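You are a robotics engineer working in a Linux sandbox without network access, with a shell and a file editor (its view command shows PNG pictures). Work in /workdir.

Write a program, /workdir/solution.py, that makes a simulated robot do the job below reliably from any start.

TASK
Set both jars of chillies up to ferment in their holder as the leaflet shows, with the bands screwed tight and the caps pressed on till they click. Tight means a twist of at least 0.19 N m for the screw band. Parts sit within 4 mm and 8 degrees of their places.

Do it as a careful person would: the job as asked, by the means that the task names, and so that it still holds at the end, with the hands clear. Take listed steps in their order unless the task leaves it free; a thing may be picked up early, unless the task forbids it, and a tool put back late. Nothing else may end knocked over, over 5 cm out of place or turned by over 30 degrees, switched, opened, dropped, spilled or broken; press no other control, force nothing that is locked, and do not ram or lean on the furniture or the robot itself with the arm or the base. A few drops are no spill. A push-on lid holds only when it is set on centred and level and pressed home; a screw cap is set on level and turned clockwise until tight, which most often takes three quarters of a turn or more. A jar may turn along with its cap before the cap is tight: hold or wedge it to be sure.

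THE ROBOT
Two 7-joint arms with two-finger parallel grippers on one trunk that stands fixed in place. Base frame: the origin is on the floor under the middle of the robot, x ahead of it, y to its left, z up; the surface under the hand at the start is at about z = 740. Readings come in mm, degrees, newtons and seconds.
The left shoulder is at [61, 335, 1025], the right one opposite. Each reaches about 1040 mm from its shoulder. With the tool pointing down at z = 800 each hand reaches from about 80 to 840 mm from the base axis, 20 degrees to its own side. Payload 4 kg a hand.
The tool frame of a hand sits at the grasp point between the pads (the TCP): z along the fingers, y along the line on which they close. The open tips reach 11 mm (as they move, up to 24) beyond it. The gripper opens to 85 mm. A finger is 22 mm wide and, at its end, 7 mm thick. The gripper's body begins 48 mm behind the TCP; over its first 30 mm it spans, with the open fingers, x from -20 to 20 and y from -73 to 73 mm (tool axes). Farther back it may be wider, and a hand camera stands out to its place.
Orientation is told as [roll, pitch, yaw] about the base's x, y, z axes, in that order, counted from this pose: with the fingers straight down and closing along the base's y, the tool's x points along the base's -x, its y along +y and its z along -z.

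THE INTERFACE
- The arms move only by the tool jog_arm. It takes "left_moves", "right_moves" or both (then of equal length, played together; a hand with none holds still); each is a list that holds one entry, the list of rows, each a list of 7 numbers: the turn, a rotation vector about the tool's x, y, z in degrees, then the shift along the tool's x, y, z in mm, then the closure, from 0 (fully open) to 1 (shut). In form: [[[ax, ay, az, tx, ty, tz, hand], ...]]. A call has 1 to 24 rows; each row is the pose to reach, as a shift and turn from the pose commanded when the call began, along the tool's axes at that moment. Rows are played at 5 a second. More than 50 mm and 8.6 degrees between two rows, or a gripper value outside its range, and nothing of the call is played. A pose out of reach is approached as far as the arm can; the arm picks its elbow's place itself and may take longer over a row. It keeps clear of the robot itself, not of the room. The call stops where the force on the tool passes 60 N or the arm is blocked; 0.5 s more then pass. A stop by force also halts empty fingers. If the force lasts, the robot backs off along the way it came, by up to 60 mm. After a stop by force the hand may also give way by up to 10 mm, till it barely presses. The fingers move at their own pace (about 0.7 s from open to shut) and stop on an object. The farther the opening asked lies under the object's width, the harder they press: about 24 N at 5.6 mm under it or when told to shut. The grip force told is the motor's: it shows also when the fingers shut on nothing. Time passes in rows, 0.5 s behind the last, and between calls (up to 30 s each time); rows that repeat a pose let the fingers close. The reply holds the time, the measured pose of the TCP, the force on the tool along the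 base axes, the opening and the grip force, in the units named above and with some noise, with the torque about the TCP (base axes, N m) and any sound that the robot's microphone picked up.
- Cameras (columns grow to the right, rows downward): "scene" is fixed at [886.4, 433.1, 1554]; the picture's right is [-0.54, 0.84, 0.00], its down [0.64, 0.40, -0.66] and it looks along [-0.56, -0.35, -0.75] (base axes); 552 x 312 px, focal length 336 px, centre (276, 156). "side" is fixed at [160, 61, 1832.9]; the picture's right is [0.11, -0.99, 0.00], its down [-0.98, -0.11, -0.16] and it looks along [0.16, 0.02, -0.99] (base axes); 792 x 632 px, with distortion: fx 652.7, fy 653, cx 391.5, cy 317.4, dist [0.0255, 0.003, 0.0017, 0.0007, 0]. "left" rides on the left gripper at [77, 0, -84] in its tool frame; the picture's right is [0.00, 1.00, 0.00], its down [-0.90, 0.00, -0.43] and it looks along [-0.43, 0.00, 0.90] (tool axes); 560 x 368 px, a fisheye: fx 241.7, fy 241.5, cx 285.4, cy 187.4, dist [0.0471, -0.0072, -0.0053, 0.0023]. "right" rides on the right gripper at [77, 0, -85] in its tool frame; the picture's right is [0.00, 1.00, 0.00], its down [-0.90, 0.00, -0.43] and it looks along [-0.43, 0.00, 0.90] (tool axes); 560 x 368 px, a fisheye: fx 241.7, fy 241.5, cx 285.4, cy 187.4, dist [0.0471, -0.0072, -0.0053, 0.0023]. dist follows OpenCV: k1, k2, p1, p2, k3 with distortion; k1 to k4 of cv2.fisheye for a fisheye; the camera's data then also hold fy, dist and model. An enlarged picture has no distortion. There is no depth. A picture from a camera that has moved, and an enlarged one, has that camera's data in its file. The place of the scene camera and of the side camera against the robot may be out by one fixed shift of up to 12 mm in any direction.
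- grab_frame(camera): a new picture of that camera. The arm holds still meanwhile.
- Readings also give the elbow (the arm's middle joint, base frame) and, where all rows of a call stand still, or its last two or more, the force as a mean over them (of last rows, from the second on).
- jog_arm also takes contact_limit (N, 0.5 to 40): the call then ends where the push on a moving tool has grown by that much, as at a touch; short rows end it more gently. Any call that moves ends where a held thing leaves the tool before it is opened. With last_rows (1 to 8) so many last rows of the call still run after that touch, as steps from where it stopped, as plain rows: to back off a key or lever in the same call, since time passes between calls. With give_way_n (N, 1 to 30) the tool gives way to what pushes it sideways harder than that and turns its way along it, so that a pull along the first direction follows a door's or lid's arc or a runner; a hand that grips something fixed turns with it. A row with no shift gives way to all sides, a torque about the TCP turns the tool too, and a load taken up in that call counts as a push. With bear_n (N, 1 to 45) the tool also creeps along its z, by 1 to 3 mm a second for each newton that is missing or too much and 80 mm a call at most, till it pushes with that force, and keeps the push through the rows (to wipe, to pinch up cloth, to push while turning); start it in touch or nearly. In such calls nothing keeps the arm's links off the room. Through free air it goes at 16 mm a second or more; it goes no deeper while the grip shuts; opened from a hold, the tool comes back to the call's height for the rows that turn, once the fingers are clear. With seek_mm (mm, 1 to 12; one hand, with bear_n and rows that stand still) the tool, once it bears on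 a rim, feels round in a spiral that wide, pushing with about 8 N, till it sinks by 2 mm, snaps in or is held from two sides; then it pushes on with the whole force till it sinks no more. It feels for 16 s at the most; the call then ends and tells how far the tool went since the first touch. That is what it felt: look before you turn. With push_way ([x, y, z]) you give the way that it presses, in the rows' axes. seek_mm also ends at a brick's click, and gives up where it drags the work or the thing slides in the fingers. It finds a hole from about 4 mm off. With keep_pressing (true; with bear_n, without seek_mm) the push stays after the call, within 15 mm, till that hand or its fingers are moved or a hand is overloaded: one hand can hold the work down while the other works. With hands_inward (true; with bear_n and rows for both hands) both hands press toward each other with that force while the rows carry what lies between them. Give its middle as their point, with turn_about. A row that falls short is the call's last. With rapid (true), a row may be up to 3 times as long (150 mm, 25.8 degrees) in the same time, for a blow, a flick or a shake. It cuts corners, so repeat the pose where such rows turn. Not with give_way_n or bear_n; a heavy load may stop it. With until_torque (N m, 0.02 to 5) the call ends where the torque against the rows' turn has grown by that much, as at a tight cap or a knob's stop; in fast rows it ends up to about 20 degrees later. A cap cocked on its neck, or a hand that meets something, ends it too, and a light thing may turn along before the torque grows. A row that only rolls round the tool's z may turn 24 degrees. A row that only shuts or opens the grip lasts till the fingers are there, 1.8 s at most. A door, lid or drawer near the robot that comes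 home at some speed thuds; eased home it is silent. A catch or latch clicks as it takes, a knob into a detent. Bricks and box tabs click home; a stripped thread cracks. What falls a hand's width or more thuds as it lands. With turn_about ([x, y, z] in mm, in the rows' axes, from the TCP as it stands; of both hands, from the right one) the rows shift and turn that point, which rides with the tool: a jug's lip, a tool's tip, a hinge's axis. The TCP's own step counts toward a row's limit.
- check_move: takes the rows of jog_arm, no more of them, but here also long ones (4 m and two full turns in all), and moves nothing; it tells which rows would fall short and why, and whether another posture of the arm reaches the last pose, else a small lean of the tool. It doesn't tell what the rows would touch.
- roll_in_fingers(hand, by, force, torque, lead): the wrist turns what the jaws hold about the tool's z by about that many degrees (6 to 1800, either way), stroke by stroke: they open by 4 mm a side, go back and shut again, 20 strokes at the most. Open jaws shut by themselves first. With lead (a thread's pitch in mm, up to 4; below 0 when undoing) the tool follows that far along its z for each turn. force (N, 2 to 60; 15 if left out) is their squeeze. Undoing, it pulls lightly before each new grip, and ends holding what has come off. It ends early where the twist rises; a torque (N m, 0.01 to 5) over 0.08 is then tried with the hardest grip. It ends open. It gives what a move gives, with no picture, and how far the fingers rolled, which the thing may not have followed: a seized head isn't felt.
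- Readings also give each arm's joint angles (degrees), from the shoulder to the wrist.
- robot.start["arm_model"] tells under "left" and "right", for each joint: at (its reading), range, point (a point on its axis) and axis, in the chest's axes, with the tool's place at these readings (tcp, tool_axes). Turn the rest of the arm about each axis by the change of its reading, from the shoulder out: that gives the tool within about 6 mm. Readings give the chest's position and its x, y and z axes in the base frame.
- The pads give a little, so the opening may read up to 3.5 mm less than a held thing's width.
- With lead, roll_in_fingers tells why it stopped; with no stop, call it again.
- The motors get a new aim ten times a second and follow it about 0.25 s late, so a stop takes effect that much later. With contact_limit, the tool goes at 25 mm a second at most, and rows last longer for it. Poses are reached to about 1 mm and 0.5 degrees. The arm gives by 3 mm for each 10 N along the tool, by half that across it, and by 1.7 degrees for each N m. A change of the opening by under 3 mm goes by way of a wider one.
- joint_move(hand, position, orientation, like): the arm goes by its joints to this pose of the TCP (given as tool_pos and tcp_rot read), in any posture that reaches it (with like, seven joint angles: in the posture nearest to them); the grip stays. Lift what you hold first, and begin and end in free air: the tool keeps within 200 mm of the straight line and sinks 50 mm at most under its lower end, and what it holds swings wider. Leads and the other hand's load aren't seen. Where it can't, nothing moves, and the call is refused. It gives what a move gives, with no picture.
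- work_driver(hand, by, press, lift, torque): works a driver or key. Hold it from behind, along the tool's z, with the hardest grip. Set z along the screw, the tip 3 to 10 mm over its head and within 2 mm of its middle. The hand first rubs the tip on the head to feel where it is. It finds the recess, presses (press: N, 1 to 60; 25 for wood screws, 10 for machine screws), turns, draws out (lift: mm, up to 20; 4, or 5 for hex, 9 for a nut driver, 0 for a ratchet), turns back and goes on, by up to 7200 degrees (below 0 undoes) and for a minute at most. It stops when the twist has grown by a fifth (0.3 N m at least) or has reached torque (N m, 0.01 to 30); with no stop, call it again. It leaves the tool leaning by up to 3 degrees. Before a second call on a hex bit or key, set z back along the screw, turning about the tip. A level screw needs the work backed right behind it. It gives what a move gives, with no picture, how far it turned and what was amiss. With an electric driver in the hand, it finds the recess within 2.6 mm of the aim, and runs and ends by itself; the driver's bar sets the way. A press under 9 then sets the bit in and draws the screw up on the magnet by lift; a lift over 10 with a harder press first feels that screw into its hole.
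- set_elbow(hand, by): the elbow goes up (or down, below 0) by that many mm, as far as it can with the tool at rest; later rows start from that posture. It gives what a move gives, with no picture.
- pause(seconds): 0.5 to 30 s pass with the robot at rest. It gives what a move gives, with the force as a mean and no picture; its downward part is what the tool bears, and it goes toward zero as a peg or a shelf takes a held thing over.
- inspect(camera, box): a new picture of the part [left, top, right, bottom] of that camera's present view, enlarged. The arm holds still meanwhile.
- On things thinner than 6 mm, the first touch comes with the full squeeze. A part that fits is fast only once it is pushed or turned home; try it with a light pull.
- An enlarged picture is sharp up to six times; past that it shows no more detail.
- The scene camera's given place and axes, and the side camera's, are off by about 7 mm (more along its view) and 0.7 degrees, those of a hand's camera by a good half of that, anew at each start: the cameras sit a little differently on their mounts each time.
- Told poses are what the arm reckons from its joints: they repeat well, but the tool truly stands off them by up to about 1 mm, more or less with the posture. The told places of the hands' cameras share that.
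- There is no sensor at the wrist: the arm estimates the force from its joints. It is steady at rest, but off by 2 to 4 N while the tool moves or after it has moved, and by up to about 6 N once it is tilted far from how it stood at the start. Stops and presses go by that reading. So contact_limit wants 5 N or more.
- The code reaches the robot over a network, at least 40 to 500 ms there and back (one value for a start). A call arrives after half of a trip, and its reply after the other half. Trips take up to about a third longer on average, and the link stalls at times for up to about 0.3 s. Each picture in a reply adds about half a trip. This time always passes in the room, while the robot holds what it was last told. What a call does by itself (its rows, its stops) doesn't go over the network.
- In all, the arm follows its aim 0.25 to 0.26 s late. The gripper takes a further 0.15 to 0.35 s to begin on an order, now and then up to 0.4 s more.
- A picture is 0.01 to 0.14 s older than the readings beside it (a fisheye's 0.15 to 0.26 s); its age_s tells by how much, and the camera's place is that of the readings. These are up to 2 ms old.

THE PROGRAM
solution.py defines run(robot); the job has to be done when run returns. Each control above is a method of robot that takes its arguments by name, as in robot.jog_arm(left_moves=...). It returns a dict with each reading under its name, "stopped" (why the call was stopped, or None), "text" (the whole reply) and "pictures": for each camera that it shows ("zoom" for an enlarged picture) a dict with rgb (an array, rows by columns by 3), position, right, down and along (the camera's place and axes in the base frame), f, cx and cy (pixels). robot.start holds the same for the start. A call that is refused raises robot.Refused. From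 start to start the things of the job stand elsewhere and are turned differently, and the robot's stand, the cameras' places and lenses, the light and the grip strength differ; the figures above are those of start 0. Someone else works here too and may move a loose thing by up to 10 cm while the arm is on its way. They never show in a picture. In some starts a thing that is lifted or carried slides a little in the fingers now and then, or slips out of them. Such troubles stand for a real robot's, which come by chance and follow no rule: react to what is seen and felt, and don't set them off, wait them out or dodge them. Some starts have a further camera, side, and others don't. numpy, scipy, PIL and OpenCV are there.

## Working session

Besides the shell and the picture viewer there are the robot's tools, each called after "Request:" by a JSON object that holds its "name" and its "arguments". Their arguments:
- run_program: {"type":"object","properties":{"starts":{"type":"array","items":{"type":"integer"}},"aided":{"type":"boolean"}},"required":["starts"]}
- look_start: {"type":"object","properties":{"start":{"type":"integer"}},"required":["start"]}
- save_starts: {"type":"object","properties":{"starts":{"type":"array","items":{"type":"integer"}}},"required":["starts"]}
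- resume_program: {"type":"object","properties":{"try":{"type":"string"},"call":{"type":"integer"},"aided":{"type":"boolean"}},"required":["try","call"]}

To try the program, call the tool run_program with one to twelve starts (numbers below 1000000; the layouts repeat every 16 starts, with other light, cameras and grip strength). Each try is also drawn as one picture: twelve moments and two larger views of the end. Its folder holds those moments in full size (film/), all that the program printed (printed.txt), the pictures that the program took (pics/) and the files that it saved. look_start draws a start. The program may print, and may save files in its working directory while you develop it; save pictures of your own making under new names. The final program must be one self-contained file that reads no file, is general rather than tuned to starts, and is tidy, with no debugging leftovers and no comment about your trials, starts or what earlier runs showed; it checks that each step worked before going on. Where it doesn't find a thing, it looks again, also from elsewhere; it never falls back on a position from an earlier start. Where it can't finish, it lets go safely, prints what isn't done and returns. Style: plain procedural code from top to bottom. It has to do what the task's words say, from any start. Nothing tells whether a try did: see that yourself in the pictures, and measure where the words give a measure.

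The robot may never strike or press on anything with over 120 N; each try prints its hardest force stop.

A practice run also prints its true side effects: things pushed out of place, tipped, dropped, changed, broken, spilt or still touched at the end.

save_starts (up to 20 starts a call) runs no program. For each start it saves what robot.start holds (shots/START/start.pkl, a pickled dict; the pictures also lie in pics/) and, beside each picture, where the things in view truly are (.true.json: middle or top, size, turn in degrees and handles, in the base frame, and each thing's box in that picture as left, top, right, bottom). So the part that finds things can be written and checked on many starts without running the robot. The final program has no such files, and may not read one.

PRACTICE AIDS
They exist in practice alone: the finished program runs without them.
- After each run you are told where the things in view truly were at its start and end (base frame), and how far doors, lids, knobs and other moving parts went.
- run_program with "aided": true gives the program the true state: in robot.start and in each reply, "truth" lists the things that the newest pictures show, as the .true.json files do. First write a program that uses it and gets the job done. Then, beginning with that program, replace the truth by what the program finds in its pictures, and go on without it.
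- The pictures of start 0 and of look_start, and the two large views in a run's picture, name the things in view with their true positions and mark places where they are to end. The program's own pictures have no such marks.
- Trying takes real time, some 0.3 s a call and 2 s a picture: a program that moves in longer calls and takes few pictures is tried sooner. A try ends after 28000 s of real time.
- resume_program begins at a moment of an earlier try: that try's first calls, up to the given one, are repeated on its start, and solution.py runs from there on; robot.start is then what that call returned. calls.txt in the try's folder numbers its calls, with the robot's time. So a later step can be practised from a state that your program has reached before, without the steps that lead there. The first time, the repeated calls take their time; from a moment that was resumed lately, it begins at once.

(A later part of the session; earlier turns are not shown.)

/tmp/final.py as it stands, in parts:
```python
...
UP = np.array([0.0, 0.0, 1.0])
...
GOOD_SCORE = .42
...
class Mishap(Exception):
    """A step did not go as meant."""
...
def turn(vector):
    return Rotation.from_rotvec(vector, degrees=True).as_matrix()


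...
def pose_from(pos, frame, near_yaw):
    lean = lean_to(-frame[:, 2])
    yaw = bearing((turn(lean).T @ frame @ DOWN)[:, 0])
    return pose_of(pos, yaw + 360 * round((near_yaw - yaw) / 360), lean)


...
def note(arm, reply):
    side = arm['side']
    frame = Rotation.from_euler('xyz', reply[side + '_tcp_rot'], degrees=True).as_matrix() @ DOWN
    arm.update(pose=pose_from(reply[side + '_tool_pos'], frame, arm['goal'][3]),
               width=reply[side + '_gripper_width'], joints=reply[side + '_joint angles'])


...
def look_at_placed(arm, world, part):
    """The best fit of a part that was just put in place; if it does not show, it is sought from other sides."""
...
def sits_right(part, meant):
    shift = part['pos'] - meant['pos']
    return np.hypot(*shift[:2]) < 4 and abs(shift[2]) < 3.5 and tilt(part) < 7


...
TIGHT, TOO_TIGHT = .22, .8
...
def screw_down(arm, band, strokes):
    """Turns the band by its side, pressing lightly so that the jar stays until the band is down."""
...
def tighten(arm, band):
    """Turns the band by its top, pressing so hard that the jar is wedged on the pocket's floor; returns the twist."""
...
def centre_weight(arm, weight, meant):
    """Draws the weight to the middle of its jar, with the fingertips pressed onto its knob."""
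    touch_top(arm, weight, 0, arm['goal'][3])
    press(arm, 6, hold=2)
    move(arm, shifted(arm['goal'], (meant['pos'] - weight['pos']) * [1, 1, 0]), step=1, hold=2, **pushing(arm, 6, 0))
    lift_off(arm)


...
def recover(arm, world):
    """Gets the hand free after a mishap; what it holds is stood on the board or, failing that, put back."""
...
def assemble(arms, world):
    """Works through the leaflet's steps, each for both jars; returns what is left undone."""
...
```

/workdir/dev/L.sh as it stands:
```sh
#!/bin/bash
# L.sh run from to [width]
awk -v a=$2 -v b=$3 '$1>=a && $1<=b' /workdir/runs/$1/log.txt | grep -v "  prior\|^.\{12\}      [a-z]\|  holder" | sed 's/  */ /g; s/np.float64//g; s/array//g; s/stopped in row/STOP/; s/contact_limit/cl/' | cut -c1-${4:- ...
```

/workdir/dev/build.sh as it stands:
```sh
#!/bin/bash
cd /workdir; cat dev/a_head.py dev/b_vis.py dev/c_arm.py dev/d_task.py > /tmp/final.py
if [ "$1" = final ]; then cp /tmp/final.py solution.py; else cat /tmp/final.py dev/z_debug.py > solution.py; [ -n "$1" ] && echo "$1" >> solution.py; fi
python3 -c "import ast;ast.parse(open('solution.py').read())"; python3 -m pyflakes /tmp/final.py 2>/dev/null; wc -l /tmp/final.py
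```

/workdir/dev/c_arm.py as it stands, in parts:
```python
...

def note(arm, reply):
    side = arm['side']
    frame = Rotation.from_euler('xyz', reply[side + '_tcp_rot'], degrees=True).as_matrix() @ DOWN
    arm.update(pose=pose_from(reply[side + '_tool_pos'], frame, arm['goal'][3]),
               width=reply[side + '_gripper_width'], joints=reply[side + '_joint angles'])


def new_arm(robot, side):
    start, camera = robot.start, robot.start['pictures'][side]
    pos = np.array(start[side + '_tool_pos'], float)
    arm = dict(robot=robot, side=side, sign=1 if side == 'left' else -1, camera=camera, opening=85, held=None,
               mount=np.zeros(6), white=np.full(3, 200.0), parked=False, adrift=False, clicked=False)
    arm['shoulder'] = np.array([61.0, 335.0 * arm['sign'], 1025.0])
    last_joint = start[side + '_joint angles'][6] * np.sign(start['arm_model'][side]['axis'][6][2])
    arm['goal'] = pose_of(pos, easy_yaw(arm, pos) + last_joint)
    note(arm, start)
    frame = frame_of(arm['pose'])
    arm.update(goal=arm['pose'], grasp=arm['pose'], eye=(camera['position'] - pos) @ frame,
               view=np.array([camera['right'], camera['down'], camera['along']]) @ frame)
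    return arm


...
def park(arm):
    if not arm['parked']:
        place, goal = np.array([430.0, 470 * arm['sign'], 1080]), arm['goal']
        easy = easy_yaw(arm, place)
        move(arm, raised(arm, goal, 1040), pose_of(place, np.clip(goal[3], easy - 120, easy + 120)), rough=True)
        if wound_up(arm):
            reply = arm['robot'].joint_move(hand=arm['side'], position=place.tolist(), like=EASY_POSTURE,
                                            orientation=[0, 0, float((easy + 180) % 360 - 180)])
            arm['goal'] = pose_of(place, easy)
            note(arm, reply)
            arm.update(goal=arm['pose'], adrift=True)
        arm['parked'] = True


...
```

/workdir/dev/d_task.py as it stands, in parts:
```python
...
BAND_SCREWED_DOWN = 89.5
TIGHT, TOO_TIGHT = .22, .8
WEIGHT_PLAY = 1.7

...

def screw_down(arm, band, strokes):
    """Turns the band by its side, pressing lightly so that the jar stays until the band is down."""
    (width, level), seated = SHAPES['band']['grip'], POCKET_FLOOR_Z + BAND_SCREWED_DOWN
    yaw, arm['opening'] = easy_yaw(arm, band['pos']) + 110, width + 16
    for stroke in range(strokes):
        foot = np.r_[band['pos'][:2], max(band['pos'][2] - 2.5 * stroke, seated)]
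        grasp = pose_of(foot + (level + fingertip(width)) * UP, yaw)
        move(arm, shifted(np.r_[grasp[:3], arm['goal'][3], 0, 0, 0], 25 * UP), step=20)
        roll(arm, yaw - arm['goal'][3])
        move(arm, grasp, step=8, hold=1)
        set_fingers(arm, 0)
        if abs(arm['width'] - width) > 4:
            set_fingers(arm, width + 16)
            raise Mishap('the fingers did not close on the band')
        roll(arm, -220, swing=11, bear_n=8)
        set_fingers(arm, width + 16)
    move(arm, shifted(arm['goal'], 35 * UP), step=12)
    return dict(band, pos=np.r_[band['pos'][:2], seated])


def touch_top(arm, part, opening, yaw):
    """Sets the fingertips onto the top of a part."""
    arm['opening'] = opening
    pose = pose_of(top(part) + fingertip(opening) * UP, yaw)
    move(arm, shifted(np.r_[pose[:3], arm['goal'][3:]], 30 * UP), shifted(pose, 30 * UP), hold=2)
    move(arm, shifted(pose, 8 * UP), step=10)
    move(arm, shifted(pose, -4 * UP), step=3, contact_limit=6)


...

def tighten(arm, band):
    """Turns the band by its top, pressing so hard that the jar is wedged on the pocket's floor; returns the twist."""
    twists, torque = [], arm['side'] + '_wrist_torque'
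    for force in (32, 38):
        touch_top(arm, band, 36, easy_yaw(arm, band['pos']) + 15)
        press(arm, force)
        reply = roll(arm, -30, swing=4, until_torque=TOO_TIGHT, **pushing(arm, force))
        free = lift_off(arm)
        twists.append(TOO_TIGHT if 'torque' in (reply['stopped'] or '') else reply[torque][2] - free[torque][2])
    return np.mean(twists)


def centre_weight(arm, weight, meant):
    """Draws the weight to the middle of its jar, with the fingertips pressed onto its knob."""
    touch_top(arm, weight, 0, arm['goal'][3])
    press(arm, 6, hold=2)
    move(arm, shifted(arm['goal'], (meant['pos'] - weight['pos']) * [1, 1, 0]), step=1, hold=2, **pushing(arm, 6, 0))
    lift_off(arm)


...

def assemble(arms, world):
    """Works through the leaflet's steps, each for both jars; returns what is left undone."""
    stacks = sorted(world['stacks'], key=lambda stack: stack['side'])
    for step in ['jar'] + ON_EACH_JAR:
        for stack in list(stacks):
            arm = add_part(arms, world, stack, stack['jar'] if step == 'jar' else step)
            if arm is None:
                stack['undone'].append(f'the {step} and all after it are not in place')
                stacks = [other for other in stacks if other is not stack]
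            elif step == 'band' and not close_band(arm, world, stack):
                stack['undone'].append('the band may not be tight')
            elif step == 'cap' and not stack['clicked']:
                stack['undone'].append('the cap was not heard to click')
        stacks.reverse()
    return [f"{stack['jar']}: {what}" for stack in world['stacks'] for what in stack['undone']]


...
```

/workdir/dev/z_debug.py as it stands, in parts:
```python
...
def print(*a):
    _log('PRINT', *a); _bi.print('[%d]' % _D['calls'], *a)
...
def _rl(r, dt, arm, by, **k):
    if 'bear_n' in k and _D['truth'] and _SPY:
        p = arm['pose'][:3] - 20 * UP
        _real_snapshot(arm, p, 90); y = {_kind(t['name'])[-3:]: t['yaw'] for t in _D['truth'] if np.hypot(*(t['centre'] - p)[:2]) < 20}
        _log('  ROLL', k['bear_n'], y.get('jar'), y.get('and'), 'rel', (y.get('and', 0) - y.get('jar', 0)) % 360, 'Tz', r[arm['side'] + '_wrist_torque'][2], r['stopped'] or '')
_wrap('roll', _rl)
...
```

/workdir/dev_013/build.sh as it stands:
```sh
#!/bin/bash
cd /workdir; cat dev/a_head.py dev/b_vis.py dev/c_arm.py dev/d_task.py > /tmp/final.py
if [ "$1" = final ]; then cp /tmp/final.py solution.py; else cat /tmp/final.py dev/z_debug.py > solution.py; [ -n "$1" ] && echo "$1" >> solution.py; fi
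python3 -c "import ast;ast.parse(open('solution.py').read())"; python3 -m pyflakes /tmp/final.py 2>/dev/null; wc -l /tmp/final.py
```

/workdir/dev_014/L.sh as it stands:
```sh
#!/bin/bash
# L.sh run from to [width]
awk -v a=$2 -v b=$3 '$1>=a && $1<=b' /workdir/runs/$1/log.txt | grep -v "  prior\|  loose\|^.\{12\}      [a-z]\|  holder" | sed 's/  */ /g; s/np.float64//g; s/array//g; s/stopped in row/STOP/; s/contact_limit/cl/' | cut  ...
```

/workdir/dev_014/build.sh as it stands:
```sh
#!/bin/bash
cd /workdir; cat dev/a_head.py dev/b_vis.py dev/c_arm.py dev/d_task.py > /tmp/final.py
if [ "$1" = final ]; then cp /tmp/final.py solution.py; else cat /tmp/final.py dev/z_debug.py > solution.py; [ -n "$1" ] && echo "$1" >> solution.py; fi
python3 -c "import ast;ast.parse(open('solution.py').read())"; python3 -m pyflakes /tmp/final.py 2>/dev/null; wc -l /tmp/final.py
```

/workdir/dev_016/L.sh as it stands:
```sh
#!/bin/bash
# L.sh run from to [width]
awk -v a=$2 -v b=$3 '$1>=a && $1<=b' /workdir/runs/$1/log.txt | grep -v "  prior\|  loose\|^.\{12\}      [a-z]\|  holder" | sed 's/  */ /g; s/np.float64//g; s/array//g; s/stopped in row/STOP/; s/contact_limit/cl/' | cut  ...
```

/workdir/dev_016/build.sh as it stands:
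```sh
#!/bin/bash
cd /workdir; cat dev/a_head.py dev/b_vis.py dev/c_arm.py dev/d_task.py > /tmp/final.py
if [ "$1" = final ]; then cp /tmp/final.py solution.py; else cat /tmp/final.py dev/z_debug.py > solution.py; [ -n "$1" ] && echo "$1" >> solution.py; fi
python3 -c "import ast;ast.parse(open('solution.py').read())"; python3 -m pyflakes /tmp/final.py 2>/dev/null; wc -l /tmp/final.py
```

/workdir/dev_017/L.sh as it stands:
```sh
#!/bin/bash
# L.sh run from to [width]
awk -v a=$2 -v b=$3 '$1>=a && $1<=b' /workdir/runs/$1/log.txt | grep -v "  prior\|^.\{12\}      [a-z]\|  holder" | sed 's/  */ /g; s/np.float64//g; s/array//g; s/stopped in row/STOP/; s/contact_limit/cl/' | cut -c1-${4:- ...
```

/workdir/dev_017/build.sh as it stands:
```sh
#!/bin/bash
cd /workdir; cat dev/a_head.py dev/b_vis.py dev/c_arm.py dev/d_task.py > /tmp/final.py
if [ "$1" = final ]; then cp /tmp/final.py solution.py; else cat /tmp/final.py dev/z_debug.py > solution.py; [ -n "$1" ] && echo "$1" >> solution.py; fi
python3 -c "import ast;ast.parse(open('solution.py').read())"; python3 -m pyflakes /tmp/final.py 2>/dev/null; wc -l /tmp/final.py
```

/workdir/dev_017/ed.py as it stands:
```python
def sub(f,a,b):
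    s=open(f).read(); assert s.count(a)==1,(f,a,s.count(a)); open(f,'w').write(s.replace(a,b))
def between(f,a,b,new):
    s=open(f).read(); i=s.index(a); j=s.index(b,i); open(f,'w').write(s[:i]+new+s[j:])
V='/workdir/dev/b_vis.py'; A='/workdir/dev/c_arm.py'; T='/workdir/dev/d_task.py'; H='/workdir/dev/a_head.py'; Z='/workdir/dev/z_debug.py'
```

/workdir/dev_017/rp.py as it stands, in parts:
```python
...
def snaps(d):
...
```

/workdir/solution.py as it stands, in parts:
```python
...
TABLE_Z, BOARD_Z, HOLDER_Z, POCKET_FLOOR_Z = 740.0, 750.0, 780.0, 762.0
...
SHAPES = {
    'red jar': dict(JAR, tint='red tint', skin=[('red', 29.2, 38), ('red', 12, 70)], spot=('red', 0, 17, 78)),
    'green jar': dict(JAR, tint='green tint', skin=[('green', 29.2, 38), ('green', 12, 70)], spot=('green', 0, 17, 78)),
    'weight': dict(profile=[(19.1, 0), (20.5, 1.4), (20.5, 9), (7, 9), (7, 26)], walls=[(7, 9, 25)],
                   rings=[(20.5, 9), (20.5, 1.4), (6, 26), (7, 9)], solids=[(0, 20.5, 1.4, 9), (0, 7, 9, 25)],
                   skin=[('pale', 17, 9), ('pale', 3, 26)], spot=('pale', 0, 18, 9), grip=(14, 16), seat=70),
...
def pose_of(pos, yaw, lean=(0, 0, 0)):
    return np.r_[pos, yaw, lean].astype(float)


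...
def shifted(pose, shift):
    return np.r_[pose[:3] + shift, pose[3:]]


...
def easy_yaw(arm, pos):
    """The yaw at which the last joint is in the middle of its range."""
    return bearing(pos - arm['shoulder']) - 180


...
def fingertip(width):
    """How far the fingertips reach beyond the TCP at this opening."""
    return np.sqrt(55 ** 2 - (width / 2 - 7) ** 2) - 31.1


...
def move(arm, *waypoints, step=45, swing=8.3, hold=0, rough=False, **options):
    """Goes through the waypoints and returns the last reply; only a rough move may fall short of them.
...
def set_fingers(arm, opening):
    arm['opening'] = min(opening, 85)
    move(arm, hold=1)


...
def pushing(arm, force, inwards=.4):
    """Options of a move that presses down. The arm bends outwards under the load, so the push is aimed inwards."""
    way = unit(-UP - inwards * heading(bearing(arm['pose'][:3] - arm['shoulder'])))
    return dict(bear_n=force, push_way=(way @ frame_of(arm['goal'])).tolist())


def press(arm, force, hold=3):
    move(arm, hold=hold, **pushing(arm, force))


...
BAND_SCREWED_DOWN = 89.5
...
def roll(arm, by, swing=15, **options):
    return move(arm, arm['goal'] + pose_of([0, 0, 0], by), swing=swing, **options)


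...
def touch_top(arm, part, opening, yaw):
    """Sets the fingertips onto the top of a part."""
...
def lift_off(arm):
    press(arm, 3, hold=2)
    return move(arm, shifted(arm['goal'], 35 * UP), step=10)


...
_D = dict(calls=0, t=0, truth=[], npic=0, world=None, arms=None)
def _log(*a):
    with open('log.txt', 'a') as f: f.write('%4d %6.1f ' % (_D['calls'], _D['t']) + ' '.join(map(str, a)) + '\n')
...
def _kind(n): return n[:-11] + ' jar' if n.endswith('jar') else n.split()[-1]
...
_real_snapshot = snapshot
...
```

```bash
cd /workdir && cat > dev/wd.py <<'E'
import sys
exec(open('/workdir/dev/rp.py').read())
for d in sys.argv[1:]:
    print(d)
    F=sorted(glob.glob('/workdir/runs/%s/pics/*.true.json'%d))
    for s in snaps(d):
        T=s['truth']
        for j in [t for t in T if t['name'].endswith('jar') and abs(t['centre'][2]-812)<2]:
            for w in [t for t in T if 'weight' in t['name'] and np.hypot(t['centre'][0]-j['centre'][0],t['centre'][1]-j['centre'][1])<10 and t['centre'][2]<850]:
                v=np.array(w['centre'])-j['centre']
                print('  ',s['call'],s['by'],j['name'][:3],j['centre'],w['centre'],'jar yaw',j['yaw'],'rel yaw',(w['yaw']-j['yaw'])%360,'in jar',np.round((v@turn(j['yaw']*UP))[:2],1),'tilt',j['tilt'],w['tilt'])
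E
python3 dev/wd.py 018_start115 019_start115 | grep -v " gre "; dev/L.sh 019_start115 52 76 200
```

```text
018_start115
   3 measure red [521.0, 215.0, 812.0] [520.0, 216.0, 845.0] jar yaw 176.0 rel yaw 127.0 in jar [ 1.1 -0.9] tilt 0 0
   4 look_round red [521.0, 215.0, 812.0] [520.0, 216.0, 845.0] jar yaw 176.0 rel yaw 127.0 in jar [ 1.1 -0.9] tilt 0 0
   7 take red [521.0, 215.0, 812.0] [520.0, 216.0, 845.0] jar yaw 176.0 rel yaw 127.0 in jar [ 1.1 -0.9] tilt 0 0
   12 measure_held red [521.0, 215.0, 812.0] [520.0, 216.0, 845.0] jar yaw 176.0 rel yaw 127.0 in jar [ 1.1 -0.9] tilt 0 0
   13 sight_target red [521.0, 215.0, 812.0] [520.0, 216.0, 845.0] jar yaw 176.0 rel yaw 127.0 in jar [ 1.1 -0.9] tilt 0 0
   19 look_at_placed red [520.0, 216.0, 812.0] [519.0, 217.0, 845.0] jar yaw 176.0 rel yaw 127.0 in jar [ 1.1 -0.9] tilt 0 0
   25 _rl red [520.0, 215.0, 812.0] [519.0, 216.0, 845.0] jar yaw 171.0 rel yaw 127.0 in jar [ 1.1 -0.8] tilt 0 0
   32 _rl red [520.0, 215.0, 812.0] [519.0, 217.0, 845.0] jar yaw 168.0 rel yaw 127.0 in jar [ 1.4 -1.7] tilt 0 0
   39 _rl red [521.0, 216.0, 812.0] [522.0, 217.0, 845.0] jar yaw 97.0 rel yaw 127.0 in jar [ 0.9 -1.1] tilt 0 0
   43 look_at_placed red [521.0, 216.0, 812.0] [522.0, 217.0, 845.0] jar yaw 97.0 rel yaw 127.0 in jar [ 0.9 -1.1] tilt 0 0
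   47 spy red [521.0, 216.0, 812.0] [522.0, 217.0, 845.0] jar yaw 97.0 rel yaw 127.0 in jar [ 0.9 -1.1] tilt 0 0
   56 spy red [520.0, 215.0, 812.0] [521.0, 216.0, 845.0] jar yaw 71.0 rel yaw 127.0 in jar [ 1.3 -0.6] tilt 0 0
   65 spy red [520.0, 215.0, 812.0] [521.0, 216.0, 845.0] jar yaw 71.0 rel yaw 127.0 in jar [ 1.3 -0.6] tilt 0 0
   74 spy red [519.0, 215.0, 812.0] [521.0, 215.0, 845.0] jar yaw 58.0 rel yaw 127.0 in jar [ 1.1 -1.7] tilt 0 0
   84 spy red [519.0, 215.0, 812.0] [521.0, 215.0, 845.0] jar yaw 58.0 rel yaw 127.0 in jar [ 1.1 -1.7] tilt 0 0
   93 spy red [519.0, 215.0, 812.0] [521.0, 216.0, 845.0] jar yaw 51.0 rel yaw 127.0 in jar [ 2.  -0.9] tilt 0 0
   103 spy red [519.0, 215.0, 812.0] [521.0, 216.0, 845.0] jar yaw 51.0 rel yaw 127.0 in jar [ 2.  -0.9] tilt 0 0
   112 spy red [519.0, 215.0, 812.0] [522.0, 218.0, 845.0] jar yaw 44.0 rel yaw 127.0 in jar [4.2 0.1] tilt 0 0
   122 spy red [519.0, 215.0, 812.0] [522.0, 218.0, 845.0] jar yaw 44.0 rel yaw 127.0 in jar [4.2 0.1] tilt 0 0
   131 spy red [519.0, 215.0, 812.0] [522.0, 218.0, 845.0] jar yaw 38.0 rel yaw 127.0 in jar [4.2 0.5] tilt 0 0
019_start115
   3 measure red [521.0, 215.0, 812.0] [520.0, 216.0, 845.0] jar yaw 176.0 rel yaw 127.0 in jar [ 1.1 -0.9] tilt 0 0
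   4 look_round red [521.0, 215.0, 812.0] [520.0, 216.0, 845.0] jar yaw 176.0 rel yaw 127.0 in jar [ 1.1 -0.9] tilt 0 0
   7 take red [521.0, 215.0, 812.0] [520.0, 216.0, 845.0] jar yaw 176.0 rel yaw 127.0 in jar [ 1.1 -0.9] tilt 0 0
   12 measure_held red [521.0, 215.0, 812.0] [520.0, 216.0, 845.0] jar yaw 176.0 rel yaw 127.0 in jar [ 1.1 -0.9] tilt 0 0
   13 sight_target red [521.0, 215.0, 812.0] [520.0, 216.0, 845.0] jar yaw 176.0 rel yaw 127.0 in jar [ 1.1 -0.9] tilt 0 0
   19 look_at_placed red [520.0, 215.0, 812.0] [519.0, 216.0, 845.0] jar yaw 176.0 rel yaw 127.0 in jar [ 1.1 -0.9] tilt 0 0
   40 look_at_placed red [520.0, 216.0, 812.0] [521.0, 217.0, 845.0] jar yaw 95.0 rel yaw 128.0 in jar [ 0.9 -1.1] tilt 0 0
   60 spy red [521.0, 216.0, 812.0] [521.0, 217.0, 845.0] jar yaw 95.0 rel yaw 127.0 in jar [ 1.  -0.1] tilt 0 0
   68 spy red [520.0, 215.0, 812.0] [521.0, 216.0, 845.0] jar yaw 92.0 rel yaw 127.0 in jar [ 1. -1.] tilt 0 0
   76 spy red [519.0, 215.0, 812.0] [520.0, 216.0, 845.0] jar yaw 82.0 rel yaw 127.0 in jar [ 1.1 -0.9] tilt 0 0
   85 spy red [520.0, 214.0, 812.0] [521.0, 216.0, 845.0] jar yaw 74.0 rel yaw 127.0 in jar [ 2.2 -0.4] tilt 0 0
   94 spy red [520.0, 215.0, 812.0] [521.0, 217.0, 845.0] jar yaw 75.0 rel yaw 127.0 in jar [ 2.2 -0.4] tilt 0 0
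   102 spy red [520.0, 215.0, 812.0] [521.0, 217.0, 845.0] jar yaw 73.0 rel yaw 128.0 in jar [ 2.2 -0.4] tilt 0 0
   110 spy red [520.0, 214.0, 812.0] [521.0, 219.0, 845.0] jar yaw 68.0 rel yaw 127.0 in jar [5.  0.9] tilt 0 0
   119 spy red [519.0, 214.0, 812.0] [521.0, 218.0, 845.0] jar yaw 63.0 rel yaw 127.0 in jar [4.5 0. ] tilt 0 0
 52 443.2 mv l [ 527.8 227. 935.4 -303.6 -0.2 0.2] e [ 0. -0.3 -0.3] F [1.8, 0.2, -1.0] Tz -0.09 w 72.1 
 53 445.4 mv l [ 528.1 226.9 935.3 -333.8 -0.1 0.2] e [ 0.3 -0.4 -0.4] F [1.2, -1.8, 0.0] Tz 0.05 w 72.1 {'until_torque': 0.2} 
 53 445.4 SPY free 0.2 None turned -30.2 [0.39, 0.26, 0.05]
 54 446.8 mv l [ 528. 226.8 935.7 -303.6 -0.1 0.2] e [ 0.2 -0.5 -0. ] F [0.6, 0.4, -1.3] Tz 0.05 w 72.1 
 55 451.2 mv l [ 519.9 215.3 920.4 -179.3 -0.1 0.3] e [ 0.5 -0.5 0.1] F [0.8, 0.2, -0.2] Tz 0.01 w 36.0 
 56 452.4 mv l [ 519.3 215.9 898.5 -179.4 0.2 0. ] e [-0.1 0.1 0.2] F [0.0, 0.4, -0.6] Tz -0.02 w 36.0 
 57 454.1 mv l [ 518.7 215.8 890.7 -179.4 0.2 0. ] e [-0.7 -0. 4.4] F [0.1, 0.0, 1.0] Tz -0.02 w 36.0 {'cl': 6} STOP 5 (left hand): the force on the tool changed by as much 
 58 456.1 mv l [ 517.9 216.8 889.8 -179.4 -0.4 -1.4] e F [1.9, 0.5, 29.7] Tz 0.01 w 39.1 {'bear_n': 32} 
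 59 457.0 mv l [ 518.3 216.5 890.8 -180.2 -0.3 -1. ] e [ 0.4 -0.3 1. ] F [-1.1, -0.5, 2.9] Tz 0.0 w 34.7 {'until_torque': 0.25, 'bear_n': 32} STOP 2 (left hand): the torque grew by the amount asked; t
 59 457.0 SPY pressed 32 0.25 STOP 2 (left hand): the torque grew by the amount asked; the commanded pose is now the measured one turned -0.8 [0.16, 0.07, 0.0]
 60 457.0 SPY after 32 95.0 21.0 rel 286.0
 61 458.4 mv l [ 518.4 218.2 890.7 -180. 0.1 -1.3] e F [-0.6, 2.6, 5.7] Tz -0.04 w 34.0 {'bear_n': 3} 
 62 459.8 mv l [ 518. 217.5 923.2 -180. -0.5 -1. ] e [-0.4 -0.7 -2.5] F [-0.6, -0.1, -0.8] Tz 0.02 w 36.0 
 63 461.4 mv l [ 519.7 215.5 919.7 -179.5 0.1 0. ] e [ 0.3 -0.3 -0.6] F [0.6, -0.5, 0.0] Tz 0.06 w 36.0 
 64 462.6 mv l [ 519.6 215.9 897.4 -179.5 0.1 0. ] e [ 0.2 0.1 -0.9] F [0.8, -0.1, -0.3] Tz 0.04 w 36.0 
 65 464.2 mv l [ 519.1 216.1 890.6 -179.5 0.1 0. ] e [-0.3 0.3 4.3] F [0.8, -0.3, 1.5] Tz 0.05 w 36.4 {'cl': 6} STOP 4 (left hand): the force on the tool changed by as much 
 66 466.1 mv l [ 518.2 216.7 889.9 -179.5 -0.3 -1.2] e F [3.2, 0.1, 28.8] Tz 0.0 w 37.7 {'bear_n': 32} 
 67 467.2 mv l [ 518.8 216.4 890.9 -183.9 -0.4 -1.2] e [ 0.6 -0.3 1. ] F [0.2, 0.7, 1.8] Tz 0.07 w 34.7 {'until_torque': 0.35, 'bear_n': 32} STOP 3 (left hand): the torque grew by the amount asked; th
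 67 467.2 SPY pressed 32 0.35 STOP 3 (left hand): the torque grew by the amount asked; the commanded pose is now the measured one turned -4.4 [0.08, 0.25, 0.07]
 68 467.2 SPY after 32 92.0 17.0 rel 285.0
 69 468.6 mv l [ 518.7 218.3 890.5 -183.8 -0.2 -1.5] e F [0.3, 1.8, 6.0] Tz 0.02 w 36.7 {'bear_n': 3} 
 70 470.0 mv l [ 517.6 216.9 922.4 -183.9 -0.4 -1.3] e [-1.1 -1.4 -3.1] F [-0.1, -0.4, -0.8] Tz 0.03 w 36.0 
 71 471.6 mv l [ 519.8 216. 920. -179.8 -0.1 -0.1] e [ 0.4 0.2 -0.3] F [1.6, -0.1, -0.7] Tz 0.08 w 36.0 
 72 472.8 mv l [ 519.7 215.6 898.3 -179.8 -0.1 -0.1] e [ 0.3 -0.2 0. ] F [-0.1, -0.9, 0.8] Tz -0.01 w 36.0 
 73 474.6 mv l [ 519.4 215.8 890.4 -179.8 -0.1 -0.1] e [ 0. -0. 4.1] F [-0.4, 0.6, 0.1] Tz -0.06 w 36.0 {'cl': 6} STOP 5 (left hand): the force on the tool changed by as much 
 74 476.5 mv l [ 518.8 216.7 889.9 -179.7 -0.4 -1.2] e F [2.0, 0.6, 30.7] Tz -0.06 w 38.1 {'bear_n': 32} 
 75 480.0 mv l [ 517.3 214.1 888.7 -208.8 -0.7 -1.1] e [-1.5 -2.6 -1.2] F [0.1, -4.2, 33.0] Tz 0.37 w 40.8 {'until_torque': 0.45, 'bear_n': 32} 
 75 480.0 SPY pressed 32 0.45 None turned -29.1 [0.14, 0.21, 0.37]
 76 480.0 SPY after 32 82.0 7.0 rel 285.0
```

```bash
cd /workdir && cat > /tmp/exp.py <<'E'

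def close_band(arm, world, stack):
    band = stack['parts'][-1]
    torque = arm['side'] + '_wrist_torque'
    def spy(tag):
        p = arm['pose'][:3] - 20 * UP
        _real_snapshot(arm, p, 90); y = {_kind(t['name'])[-3:]: t['yaw'] for t in _D['truth'] if np.hypot(*(t['centre'] - p)[:2]) < 20}
        _log('  SPY', tag, y.get('jar'), y.get('and'), 'rel', (y.get('and', 0) - y.get('jar', 0)) % 360)
    (width, level), seated = SHAPES['band']['grip'], POCKET_FLOOR_Z + BAND_SCREWED_DOWN
    def stroke(n, force, lim):
        yaw, arm['opening'] = easy_yaw(arm, band['pos']) + 110, width + 16
        foot = np.r_[band['pos'][:2], max(band['pos'][2] - 2.5 * n, seated)]
        grasp = pose_of(foot + (level + fingertip(width)) * UP, yaw)
        move(arm, shifted(np.r_[grasp[:3], arm['goal'][3], 0, 0, 0], 25 * UP), step=20)
        roll(arm, yaw - arm['goal'][3])
        move(arm, grasp, step=8, hold=1)
        set_fingers(arm, 0)
        y = arm['pose'][3]
        r = roll(arm, -220, swing=11, bear_n=force, until_torque=lim)
        _log('  SPY stroke', n, force, lim, r['stopped'], 'turned %.1f' % (arm['pose'][3] - y), r[torque], 'z', arm['pose'][2])
        spy('stroke')
        set_fingers(arm, width + 16)
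        move(arm, shifted(arm['goal'], 35 * UP), step=12)
    def test(z, force, lim):
        touch_top(arm, dict(band, pos=np.r_[band['pos'][:2], z]), 36, easy_yaw(arm, band['pos']) + 15)
        press(arm, force)
        y = arm['pose'][3]
        r = move(arm, arm['goal'] + pose_of([0, 0, 0], -30), swing=4, until_torque=lim, **pushing(arm, force))
        _log('  SPY pressed', force, lim, r['stopped'], 'turned %.1f' % (arm['pose'][3] - y), r[torque])
        spy('after %d' % force)
        lift_off(arm)
    spy('start')
    stroke(0, 12, .08); stroke(1, 12, .08)
    test(seated + 1.5, 32, .15); test(seated + 1, 38, .2)
    stroke(2, 12, .08)
    test(seated, 32, .3); test(seated, 38, .35)
    return 1
E
dev/build.sh "_RESUME=('/workdir/runs/016_start115/state_253.pkl',[('r','band'),('g','band')])"; cat /tmp/exp.py >> solution.py
```

```text
1473 /tmp/final.py
```

Request:
{"name": "resume_program", "arguments": {"try": "016_start115", "call": 253, "aided": true}}

```text
start 115: the program ran to its end; ended at 573 s after 146 calls; force stops 0; side effects: none; picture: runs/020_start115/film.png
truly, at the start (base frame, mm): red chilli jar middle [657.0, 444.0, 795.0], turned 171.0 degrees; pickling weight middle [603.0, 349.0, 763.0], turned -76.0 degrees; grommet lid middle [472.0, 525.0, 762.0], turned 118.0 degrees; airlock cup middle [439.0, 447.0, 783.0], turned 167.0 degrees; airlock bell middle [290.0, 208.0, 758.0], turned 63.0 degrees; green chilli jar middle [592.0, -24.0, 800.0], turned -105.0 degrees; pickling weight middle [530.0, -228.0, 760.0], turned 43.0 degrees; grommet lid middle [373.0, -63.0, 762.0], turned 156.0 degrees; airlock cup middle [548.0, 318.0, 783.0], turned -170.0 degrees; airlock bell middle [529.0, -25.0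, 768.0], turned 80.0 degrees; screw band middle [421.0, 357.0, 758.0], turned -16.0 degrees; airlock cap middle [355.0, 442.0, 756.0], turned 38.0 degrees; screw band middle [397.0, -203.0, 758.0], turned -23.0 degrees; airlock cap middle [638.0, -147.0, 753.0], turned -111.0 degrees; jar holder middle [520.0, 160.0, 765.0], turned -90.0 degrees; blue prep board middle [470.0, 160.0, 753.0], turned -90.0 degrees
truly, at the end (base frame, mm): red chilli jar middle [519.0, 215.0, 812.0], turned 176.0 degrees; pickling weight middle [519.0, 106.0, 845.0], turned -93.0 degrees; grommet lid middle [518.0, 215.0, 868.0], turned 111.0 degrees; airlock cup middle [439.0, 447.0, 783.0], turned 167.0 degrees; airlock bell middle [290.0, 208.0, 758.0], turned 63.0 degrees; green chilli jar middle [519.0, 105.0, 812.0], turned 173.0 degrees; pickling weight middle [517.0, 216.0, 845.0], turned -57.0 degrees; grommet lid middle [519.0, 105.0, 868.0], turned 165.0 degrees; airlock cup middle [548.0, 318.0, 783.0], turned -170.0 degrees; airlock bell middle [529.0, -25.0, 768.0], turned 80.0 degrees; screw band middle [519.0, 215.0, 860.0], turned 164.0 degrees; airlock cap middle [355.0, 442.0, 756.0], turned 38.0 degrees; screw band middle [519.0, 105.0, 863.0], turned 65.0 degrees; airlock cap middle [638.0, -147.0, 753.0], turned -111.0 degrees; jar holder middle [520.0, 160.0, 765.0], turned -90.0 degrees; blue prep board middle [470.0, 160.0, 753.0], turned -90.0 degrees
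[146] Traceback (most recent call last):
  File "solution.py", line 1569, in run
    if kind == 'band': close_band(arm, world, stack)
                       ~~~~~~~~~~^^^^^^^^^^^^^^^^^^^
  File "solution.py", line 1610, in close_band
    test(seated, 32, .3); test(seated, 38, .35)
    ~~~~^^^^^^^^^^^^^^^^
  File "solution.py", line 1599, in test
    touch_top(arm, dict(band, pos=np.r_[band['pos'][:2], z]), 36, easy_yaw(arm, band['pos']) + 15)
    ~~~~~~~~~^^^^^^^^^^^^^^^^^^^^^^^^^^^^^^^^^^^^^^^^^^^^^^^^^^^^^^^^^^^^^^^^^^^^^^^^^^^^^^^^^^^^^
  File "solution.py", line 1314, in touch_top
    move(arm, shifted(pose, -4 * UP), step=3, contact_limit=6)
    ~~~~^^^^^^^^^^^^^^^^^^^^^^^^^^^^^^^^^^^^^^^^^^^^^^^^^^^^^^
  File "solution.py", line 1508, in g
    t0 = _tm.process_time(); r = f(*a, **k)
                                 ~^^^^^^^^^
  File "solution.py", line 667, in move
    raise Mishap(f"the {arm['side']} arm fell short")
<run_path>.Mishap: the left arm fell short
```

```bash
cd /workdir && grep -E "SPY|PAUSE|ROLL|PRINT" runs/020_start115/log.txt | cut -c1-200; cat runs/020_start115/joints.txt | grep -B1 -A1 park
```

```text
  20  369.7   SPY start 176.0 -46.0 rel 138.0
  25  380.0   SPY stroke 0 12 0.08 stopped in row 9 (left hand): the torque grew by the amount asked; the commanded pose is now the measured one turned -77.4 [0.16, 0.01, -0.01] z 876.4
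  26  380.0   SPY stroke 177.0 -118.0 rel 65.0
  33  395.8   SPY stroke 1 12 0.08 None turned -220.1 [0.17, 0.25, 0.07] z 871.3
  34  395.8   SPY stroke 177.0 22.0 rel 205.0
  41  410.6   SPY pressed 32 0.15 None turned -30.2 [0.26, -0.02, 0.03]
  42  410.6   SPY after 32 177.0 -8.0 rel 175.0
  50  425.7   SPY pressed 38 0.2 None turned -29.9 [0.17, 0.11, 0.08]
  51  425.7   SPY after 38 177.0 -37.0 rel 146.0
  59  442.3   SPY stroke 2 12 0.08 stopped in row 10 (left hand): the torque grew by the amount asked; the commanded pose is now the measured one turned -96.9 [0.2, 0.0, 0.1] z 873.1
  60  442.3   SPY stroke 176.0 -136.0 rel 48.0
  67  453.6   SPY pressed 32 0.3 None turned -29.8 [0.27, 0.07, 0.04]
  68  453.6   SPY after 32 176.0 -166.0 rel 18.0
  76  467.5   SPY pressed 38 0.35 None turned -29.9 [0.33, 0.31, 0.09]
  77  467.5   SPY after 38 176.0 164.0 rel 348.0
 100  497.0   SPY start 165.0 8.0 rel 203.0
 105  508.0   SPY stroke 0 12 0.08 stopped in row 8 (left hand): the torque grew by the amount asked; the commanded pose is now the measured one turned -68.1 [0.02, 0.05, 0.11] z 879.7
 106  508.0   SPY stroke 167.0 -60.0 rel 133.0
 113  523.3   SPY stroke 1 12 0.08 stopped in row 16 (left hand): the torque grew by the amount asked; the commanded pose is now the measured one turned -164.2 [0.29, 0.11, -0.02] z 871.3
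 114  523.3   SPY stroke 169.0 144.0 rel 335.0
 121  536.1   SPY pressed 32 0.15 None turned -30.0 [0.25, 0.27, 0.01]
 122  536.1   SPY after 32 169.0 114.0 rel 305.0
 130  549.3   SPY pressed 38 0.2 None turned -29.7 [0.32, -0.14, 0.15]
 131  549.3   SPY after 38 169.0 84.0 rel 275.0
 139  562.1   SPY stroke 2 12 0.08 stopped in row 3 (left hand): the torque grew by the amount asked; the commanded pose is now the measured one turned -379.5 [0.03, 0.12, 0.01] z 875.0
 140  562.1   SPY stroke 173.0 65.0 rel 252.0
 146  572.8 PRINT Traceback (most recent call last):
```

```bash
cd /workdir && dev/L.sh 020_start115 38 52 170 | grep "mv"; python3 - <<'E'
exec(open('/workdir/dev/ed.py').read())
sub(A,'''def note(arm, reply):
''','''def note(arm, reply, near_yaw):
''')
sub(A,"pose_from(reply[side + '_tool_pos'], frame, arm['goal'][3]),","pose_from(reply[side + '_tool_pos'], frame, near_yaw),")
sub(A,'''    arm['goal'] = pose_of(pos, easy_yaw(arm, pos) + last_joint)
    note(arm, start)
''','''    note(arm, start, easy_yaw(arm, pos) + last_joint)
''')
sub(A,'''        note(arm, reply)
        error''','''        note(arm, reply, (before[3] + batch[-1][3]) / 2)
        error''')
sub(A,'''            arm['goal'] = pose_of(place, easy)
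            note(arm, reply)
''','''            note(arm, reply, easy)
''')
sub(T,'''TIGHT, TOO_TIGHT = .22, .8
''','')
between(T,'def screw_down(','def touch_top(','''def screw_down(arm, band, strokes):
    """Turns the band by its side, in strokes of 255 degrees; two bring it nearly to its seat."""
    (width, level), seated = SHAPES['band']['grip'], POCKET_FLOOR_Z + BAND_SCREWED_DOWN
    yaw, arm['opening'] = easy_yaw(arm, band['pos']) + 127, width + 16
    for stroke in range(strokes):
        foot = np.r_[band['pos'][:2], max(band['pos'][2] - 2.9 * stroke, seated)]
        grasp = pose_of(foot + (level + fingertip(width)) * UP, yaw)
        move(arm, shifted(np.r_[grasp[:3], arm['goal'][3], 0, 0, 0], 25 * UP), step=20)
        roll(arm, yaw - arm['goal'][3])
        move(arm, grasp, step=8, hold=1)
        set_fingers(arm, 0)
        if abs(arm['width'] - width) > 4:
            set_fingers(arm, width + 16)
            raise Mishap('the fingers did not close on the band')
        roll(arm, -255, swing=11, bear_n=8)
        set_fingers(arm, width + 16)
    move(arm, shifted(arm['goal'], 35 * UP), step=12)


''')
between(T,'def tighten(','def centre_weight(','''def tighten(arm, band):
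    """Turns the band by its top, pressing so hard that the jar is wedged on the pocket's floor.

    Returns True when a twist well over the 0.19 N m that count as tight has stopped the turn twice running.
    """
    stops = 0
    for _ in range(5):
        force, twist, by = (38, .34, 24) if stops else (32, .29, 95)
        touch_top(arm, band, 36, easy_yaw(arm, band['pos']) + by / 2)
        press(arm, force)
        reply = roll(arm, -by, swing=4, until_torque=twist, **pushing(arm, force))
        lift_off(arm)
        stops = stops + 1 if 'torque' in (reply['stopped'] or '') else 0
        if stops == 2:
            return True
    return False


''')
between(T,'def close_band(','def assemble(','''def close_band(arm, world, stack):
    """Screws the stack's band down and tight; True if it is."""
    band = stack['parts'][-1]
    meant = dict(band, pos=np.r_[band['pos'][:2], POCKET_FLOOR_Z + BAND_SCREWED_DOWN])
    for strokes in (2, 1, 1):
        try:
            screw_down(arm, band, strokes)
            seen = look_at_placed(arm, world, meant)
            band = dict(seen, axis=UP) if seen['score'] > GOOD_SCORE else meant
            if sits_right(seen, meant) and tighten(arm, band):
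                stack['parts'][-1] = dict(meant, pos=np.r_[band['pos'][:2], meant['pos'][2]])
                return True
        except (Mishap, arm['robot'].Refused) as trouble:
            print(f"{stack['jar']}: {trouble}")
            recover(arm, world)
    return False


''')
sub(Z,"""        _log('  ROLL', k['bear_n'],""","""        _log('  ROLL', k['bear_n'],""")
E
dev/build.sh "_RESUME=('/workdir/runs/016_start115/state_253.pkl',[('r','band'),('g','band')]); _SPY=1"
```

```text
 38 405.0 mv l [ 518.3 214.6 899.7 -179.4 -0.1 -0. ] e [-0. -0.2 -0.1] F [0.8, -0.4, 1.1] Tz 0.09 w 36.0 
 39 406.5 mv l [ 518.8 214.5 893.9 -179.4 -0.1 -0. ] e [ 0.5 -0.3 6.1] F [-0.5, -0.1, -0.1] Tz 0.08 w 36.0 {'cl': 6} STOP 4 (left hand): the force on the tool changed by 
 40 408.4 mv l [ 517.8 214.3 893. -179.4 0.2 -1.4] e F [3.1, -0.3, 30.2] Tz 0.07 w 38.8 {'bear_n': 32} 
 41 410.6 mv l [ 517.3 213.9 892.6 -209.6 0.3 -1.3] e [-0.5 -0.4 -0.4] F [2.5, 0.3, 33.2] Tz 0.03 w 38.8 {'until_torque': 0.15, 'bear_n': 32} 
 44 413.8 mv l [ 517.6 213.4 893.5 -209.6 -0.1 -0.3] e F [2.4, -0.7, 3.4] Tz 0.01 w 36.4 {'rough': False, 'bear_n': 3} 
 44 413.8 mv l [ 517.6 213.4 893.5 -209.6 -0.1 -0.3] e F [2.4, -0.7, 3.4] Tz 0.01 w 36.4 {'bear_n': 3} 
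 45 415.2 mv l [ 517. 214.1 926.5 -209.6 -0. -0.2] e [-0.6 0.7 -2. ] F [1.4, -0.5, -0.2] Tz 0.04 w 36.0 
 46 417.4 mv l [ 517.9 214. 921.4 -179.8 -0.1 -0. ] e [-0.4 -0.8 0.1] F [0.4, 0.3, -1.1] Tz 0.09 w 36.0 
 47 418.6 mv l [ 518.1 214.3 899.2 -179.9 -0.1 -0. ] e [-0.2 -0.5 -0.1] F [0.8, 0.5, 1.5] Tz 0.11 w 36.0 
 48 420.1 mv l [ 518.3 214.2 893.4 -179.8 -0.1 -0. ] e [-0. -0.6 6.1] F [0.0, 1.2, 0.0] Tz 0.01 w 36.4 {'cl': 6} STOP 4 (left hand): the force on the tool changed by as m
 49 422.3 mv l [ 517.2 214.9 892.8 -179.6 -0.3 -1.4] e F [5.4, 0.9, 33.7] Tz -0.01 w 38.4 {'bear_n': 38} 
 50 425.7 mv l [ 516.3 213.3 891.9 -209.5 0.2 -1.8] e [-0.9 -1.6 -0.9] F [4.9, -0.4, 39.4] Tz 0.08 w 39.4 {'until_torque': 0.2, 'bear_n': 38} 
1478 /tmp/final.py
```

Request:
{"name": "resume_program", "arguments": {"try": "016_start115", "call": 253, "aided": true}}

```text
start 115: the program ran to its end; ended at 530 s after 110 calls; force stops 0; side effects: none; picture: runs/021_start115/film.png
truly, at the start (base frame, mm): red chilli jar middle [657.0, 444.0, 795.0], turned 171.0 degrees; pickling weight middle [603.0, 349.0, 763.0], turned -76.0 degrees; grommet lid middle [472.0, 525.0, 762.0], turned 118.0 degrees; airlock cup middle [439.0, 447.0, 783.0], turned 167.0 degrees; airlock bell middle [290.0, 208.0, 758.0], turned 63.0 degrees; green chilli jar middle [592.0, -24.0, 800.0], turned -105.0 degrees; pickling weight middle [530.0, -228.0, 760.0], turned 43.0 degrees; grommet lid middle [373.0, -63.0, 762.0], turned 156.0 degrees; airlock cup middle [548.0, 318.0, 783.0], turned -170.0 degrees; airlock bell middle [529.0, -25.0, 768.0], turned 80.0 degrees; screw band middle [421.0, 357.0, 758.0], turned -16.0 degrees; airlock cap middle [355.0, 442.0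, 756.0], turned 38.0 degrees; screw band middle [397.0, -203.0, 758.0], turned -23.0 degrees; airlock cap middle [638.0, -147.0, 753.0], turned -111.0 degrees; jar holder middle [520.0, 160.0, 765.0], turned -90.0 degrees; blue prep board middle [470.0, 160.0, 753.0], turned -90.0 degrees
truly, at the end (base frame, mm): red chilli jar middle [519.0, 215.0, 812.0], turned 166.0 degrees; pickling weight middle [519.0, 105.0, 845.0], turned -101.0 degrees; grommet lid middle [519.0, 215.0, 868.0], turned 103.0 degrees; airlock cup middle [439.0, 447.0, 783.0], turned 167.0 degrees; airlock bell middle [290.0, 208.0, 758.0], turned 63.0 degrees; green chilli jar middle [520.0, 105.0, 812.0], turned 165.0 degrees; pickling weight middle [519.0, 217.0, 845.0], turned -66.0 degrees; grommet lid middle [520.0, 104.0, 868.0], turned 156.0 degrees; airlock cup middle [548.0, 318.0, 783.0], turned -170.0 degrees; airlock bell middle [529.0, -25.0, 768.0], turned 80.0 degrees; screw band middle [519.0, 215.0, 860.0], turned 91.0 degrees; airlock cap middle [355.0, 442.0, 756.0], turned 38.0 degrees; screw band middle [520.0, 105.0, 860.0], turned 124.0 degrees; airlock cap middle [638.0, -147.0, 753.0], turned -111.0 degrees; jar holder middle [520.0, 160.0, 765.0], turned -90.0 degrees; blue prep board middle [470.0, 160.0, 753.0], turned -90.0 degrees
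```

```bash
cd /workdir && grep -E "SPY|PAUSE|ROLL|PRINT|TIGHT|PLACED|until" runs/021_start115/log.txt | sed 's/  */ /g' | cut -c1-200; python3 dev/wd.py 021_start115 | grep "_rl"
```

```text
 19 369.5 PLACED band [518.6 215.1 858.2] tilt 0.5 score 0.96 | err [-0.4 0. 0.2] tilt 0 yaw -46.0 shift [-0.5 -0.2 0.2]
 25 384.1 ROLL 8 174.0 57.0 rel 243.0 Tz 0.08 
 32 402.2 ROLL 8 170.0 165.0 rel 355.0 Tz 0.11 
 36 407.2 PLACED band [518.5 215.5 852.9] tilt 0.3 score 0.96 | err [-0.5 -0.4 0.9] tilt 0 yaw 165.0 shift [-0.1 0.5 1.4]
 43 423.4 mv l [ 516.4 215.3 891.1 -217.7 -0.2 -1.5] e [-0.4 -1.1 0.7] F [0.2, 0.2, 2.2] Tz 0.06 w 34.7 {'until_torque': 0.29, 'bear_n': 32} stopped in row 20 (left hand): the torque grew by the amoun
 44 423.4 ROLL 32 169.0 94.0 rel 285.0 Tz 0.06 stopped in row 20 (left hand): the torque grew by the amount asked; the commanded pose is now the measured one
 51 434.2 mv l [ 518.2 216.2 890.9 -183.9 -0.4 -1.2] e [0. 0.5 1.5] F [-0.7, 0.9, 4.7] Tz 0.04 w 34.3 {'until_torque': 0.34, 'bear_n': 38} stopped in row 2 (left hand): the torque grew by the amount a
 52 434.2 ROLL 38 166.0 91.0 rel 285.0 Tz 0.04 stopped in row 2 (left hand): the torque grew by the amount asked; the commanded pose is now the measured one
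 54 437.0 TIGHT True
 74 462.6 PLACED band [519.2 105.1 858. ] tilt 0.5 score 0.96 | err [-0.9 0. -0. ] tilt 0 yaw -22.0 shift [-0.1 -0.1 -0. ]
 80 477.2 ROLL 8 164.0 83.0 rel 279.0 Tz 0.1 
 87 495.3 ROLL 8 162.0 -170.0 rel 28.0 Tz 0.06 
 91 500.1 PLACED band [518.8 104.4 852.7] tilt 0.2 score 0.94 | err [-1.2 0.3 0.7] tilt 0 yaw -170.0 shift [-0.4 -0.7 1.2]
 98 515.7 mv l [ 518. 104.9 890.9 -224.8 -0.4 -1.4] e [ 0.4 -0.6 0.6] F [1.0, 0.9, 2.3] Tz 0.12 w 34.7 {'until_torque': 0.29, 'bear_n': 32} stopped in row 18 (left hand): the torque grew by the amount
 99 515.7 ROLL 32 163.0 124.0 rel 321.0 Tz 0.12 stopped in row 18 (left hand): the torque grew by the amount asked; the commanded pose is now the measured one
 106 527.3 mv l [ 518.4 105.5 891. -196.3 -0.8 -1.5] e [ 0.4 -0.4 1.3] F [1.0, 0.9, 2.0] Tz -0.04 w 35.4 {'until_torque': 0.34, 'bear_n': 38} stopped in row 2 (left hand): the torque grew by the amoun
 107 527.3 ROLL 38 165.0 124.0 rel 319.0 Tz -0.04 stopped in row 2 (left hand): the torque grew by the amount asked; the commanded pose is now the measured one
 109 530.1 TIGHT True
   25 _rl red [519.0, 214.0, 812.0] [519.0, 216.0, 845.0] jar yaw 174.0 rel yaw 127.0 in jar [ 0.2 -2. ] tilt 0 0
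   25 _rl gre [520.0, 105.0, 812.0] [519.0, 106.0, 845.0] jar yaw 165.0 rel yaw 94.0 in jar [ 1.2 -0.7] tilt 0 0
   32 _rl red [519.0, 216.0, 812.0] [519.0, 217.0, 845.0] jar yaw 170.0 rel yaw 127.0 in jar [ 0.2 -1. ] tilt 0 0
   32 _rl gre [520.0, 106.0, 812.0] [519.0, 106.0, 845.0] jar yaw 165.0 rel yaw 94.0 in jar [1.  0.3] tilt 0 0
   44 _rl red [519.0, 215.0, 812.0] [518.0, 216.0, 845.0] jar yaw 169.0 rel yaw 127.0 in jar [ 1.2 -0.8] tilt 0 0
   44 _rl gre [519.0, 106.0, 812.0] [519.0, 106.0, 845.0] jar yaw 165.0 rel yaw 94.0 in jar [0. 0.] tilt 0 0
   52 _rl red [519.0, 215.0, 812.0] [519.0, 216.0, 845.0] jar yaw 166.0 rel yaw 128.0 in jar [ 0.2 -1. ] tilt 0 0
   52 _rl gre [519.0, 105.0, 812.0] [519.0, 106.0, 845.0] jar yaw 165.0 rel yaw 94.0 in jar [ 0.3 -1. ] tilt 0 0
   80 _rl red [519.0, 215.0, 812.0] [519.0, 217.0, 845.0] jar yaw 166.0 rel yaw 128.0 in jar [ 0.5 -1.9] tilt 0 0
   80 _rl gre [520.0, 105.0, 812.0] [520.0, 106.0, 845.0] jar yaw 164.0 rel yaw 94.0 in jar [ 0.3 -1. ] tilt 0 0
   87 _rl red [519.0, 215.0, 812.0] [519.0, 217.0, 845.0] jar yaw 166.0 rel yaw 128.0 in jar [ 0.5 -1.9] tilt 0 0
   87 _rl gre [520.0, 104.0, 812.0] [519.0, 105.0, 845.0] jar yaw 162.0 rel yaw 95.0 in jar [ 1.3 -0.6] tilt 0 0
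   99 _rl red [519.0, 215.0, 812.0] [519.0, 217.0, 845.0] jar yaw 166.0 rel yaw 128.0 in jar [ 0.5 -1.9] tilt 0 0
   99 _rl gre [520.0, 104.0, 812.0] [519.0, 105.0, 845.0] jar yaw 163.0 rel yaw 94.0 in jar [ 1.2 -0.7] tilt 0 0
   107 _rl red [519.0, 215.0, 812.0] [519.0, 217.0, 845.0] jar yaw 166.0 rel yaw 128.0 in jar [ 0.5 -1.9] tilt 0 0
   107 _rl gre [520.0, 105.0, 812.0] [519.0, 106.0, 845.0] jar yaw 165.0 rel yaw 94.0 in jar [ 1.2 -0.7] tilt 0 0
```

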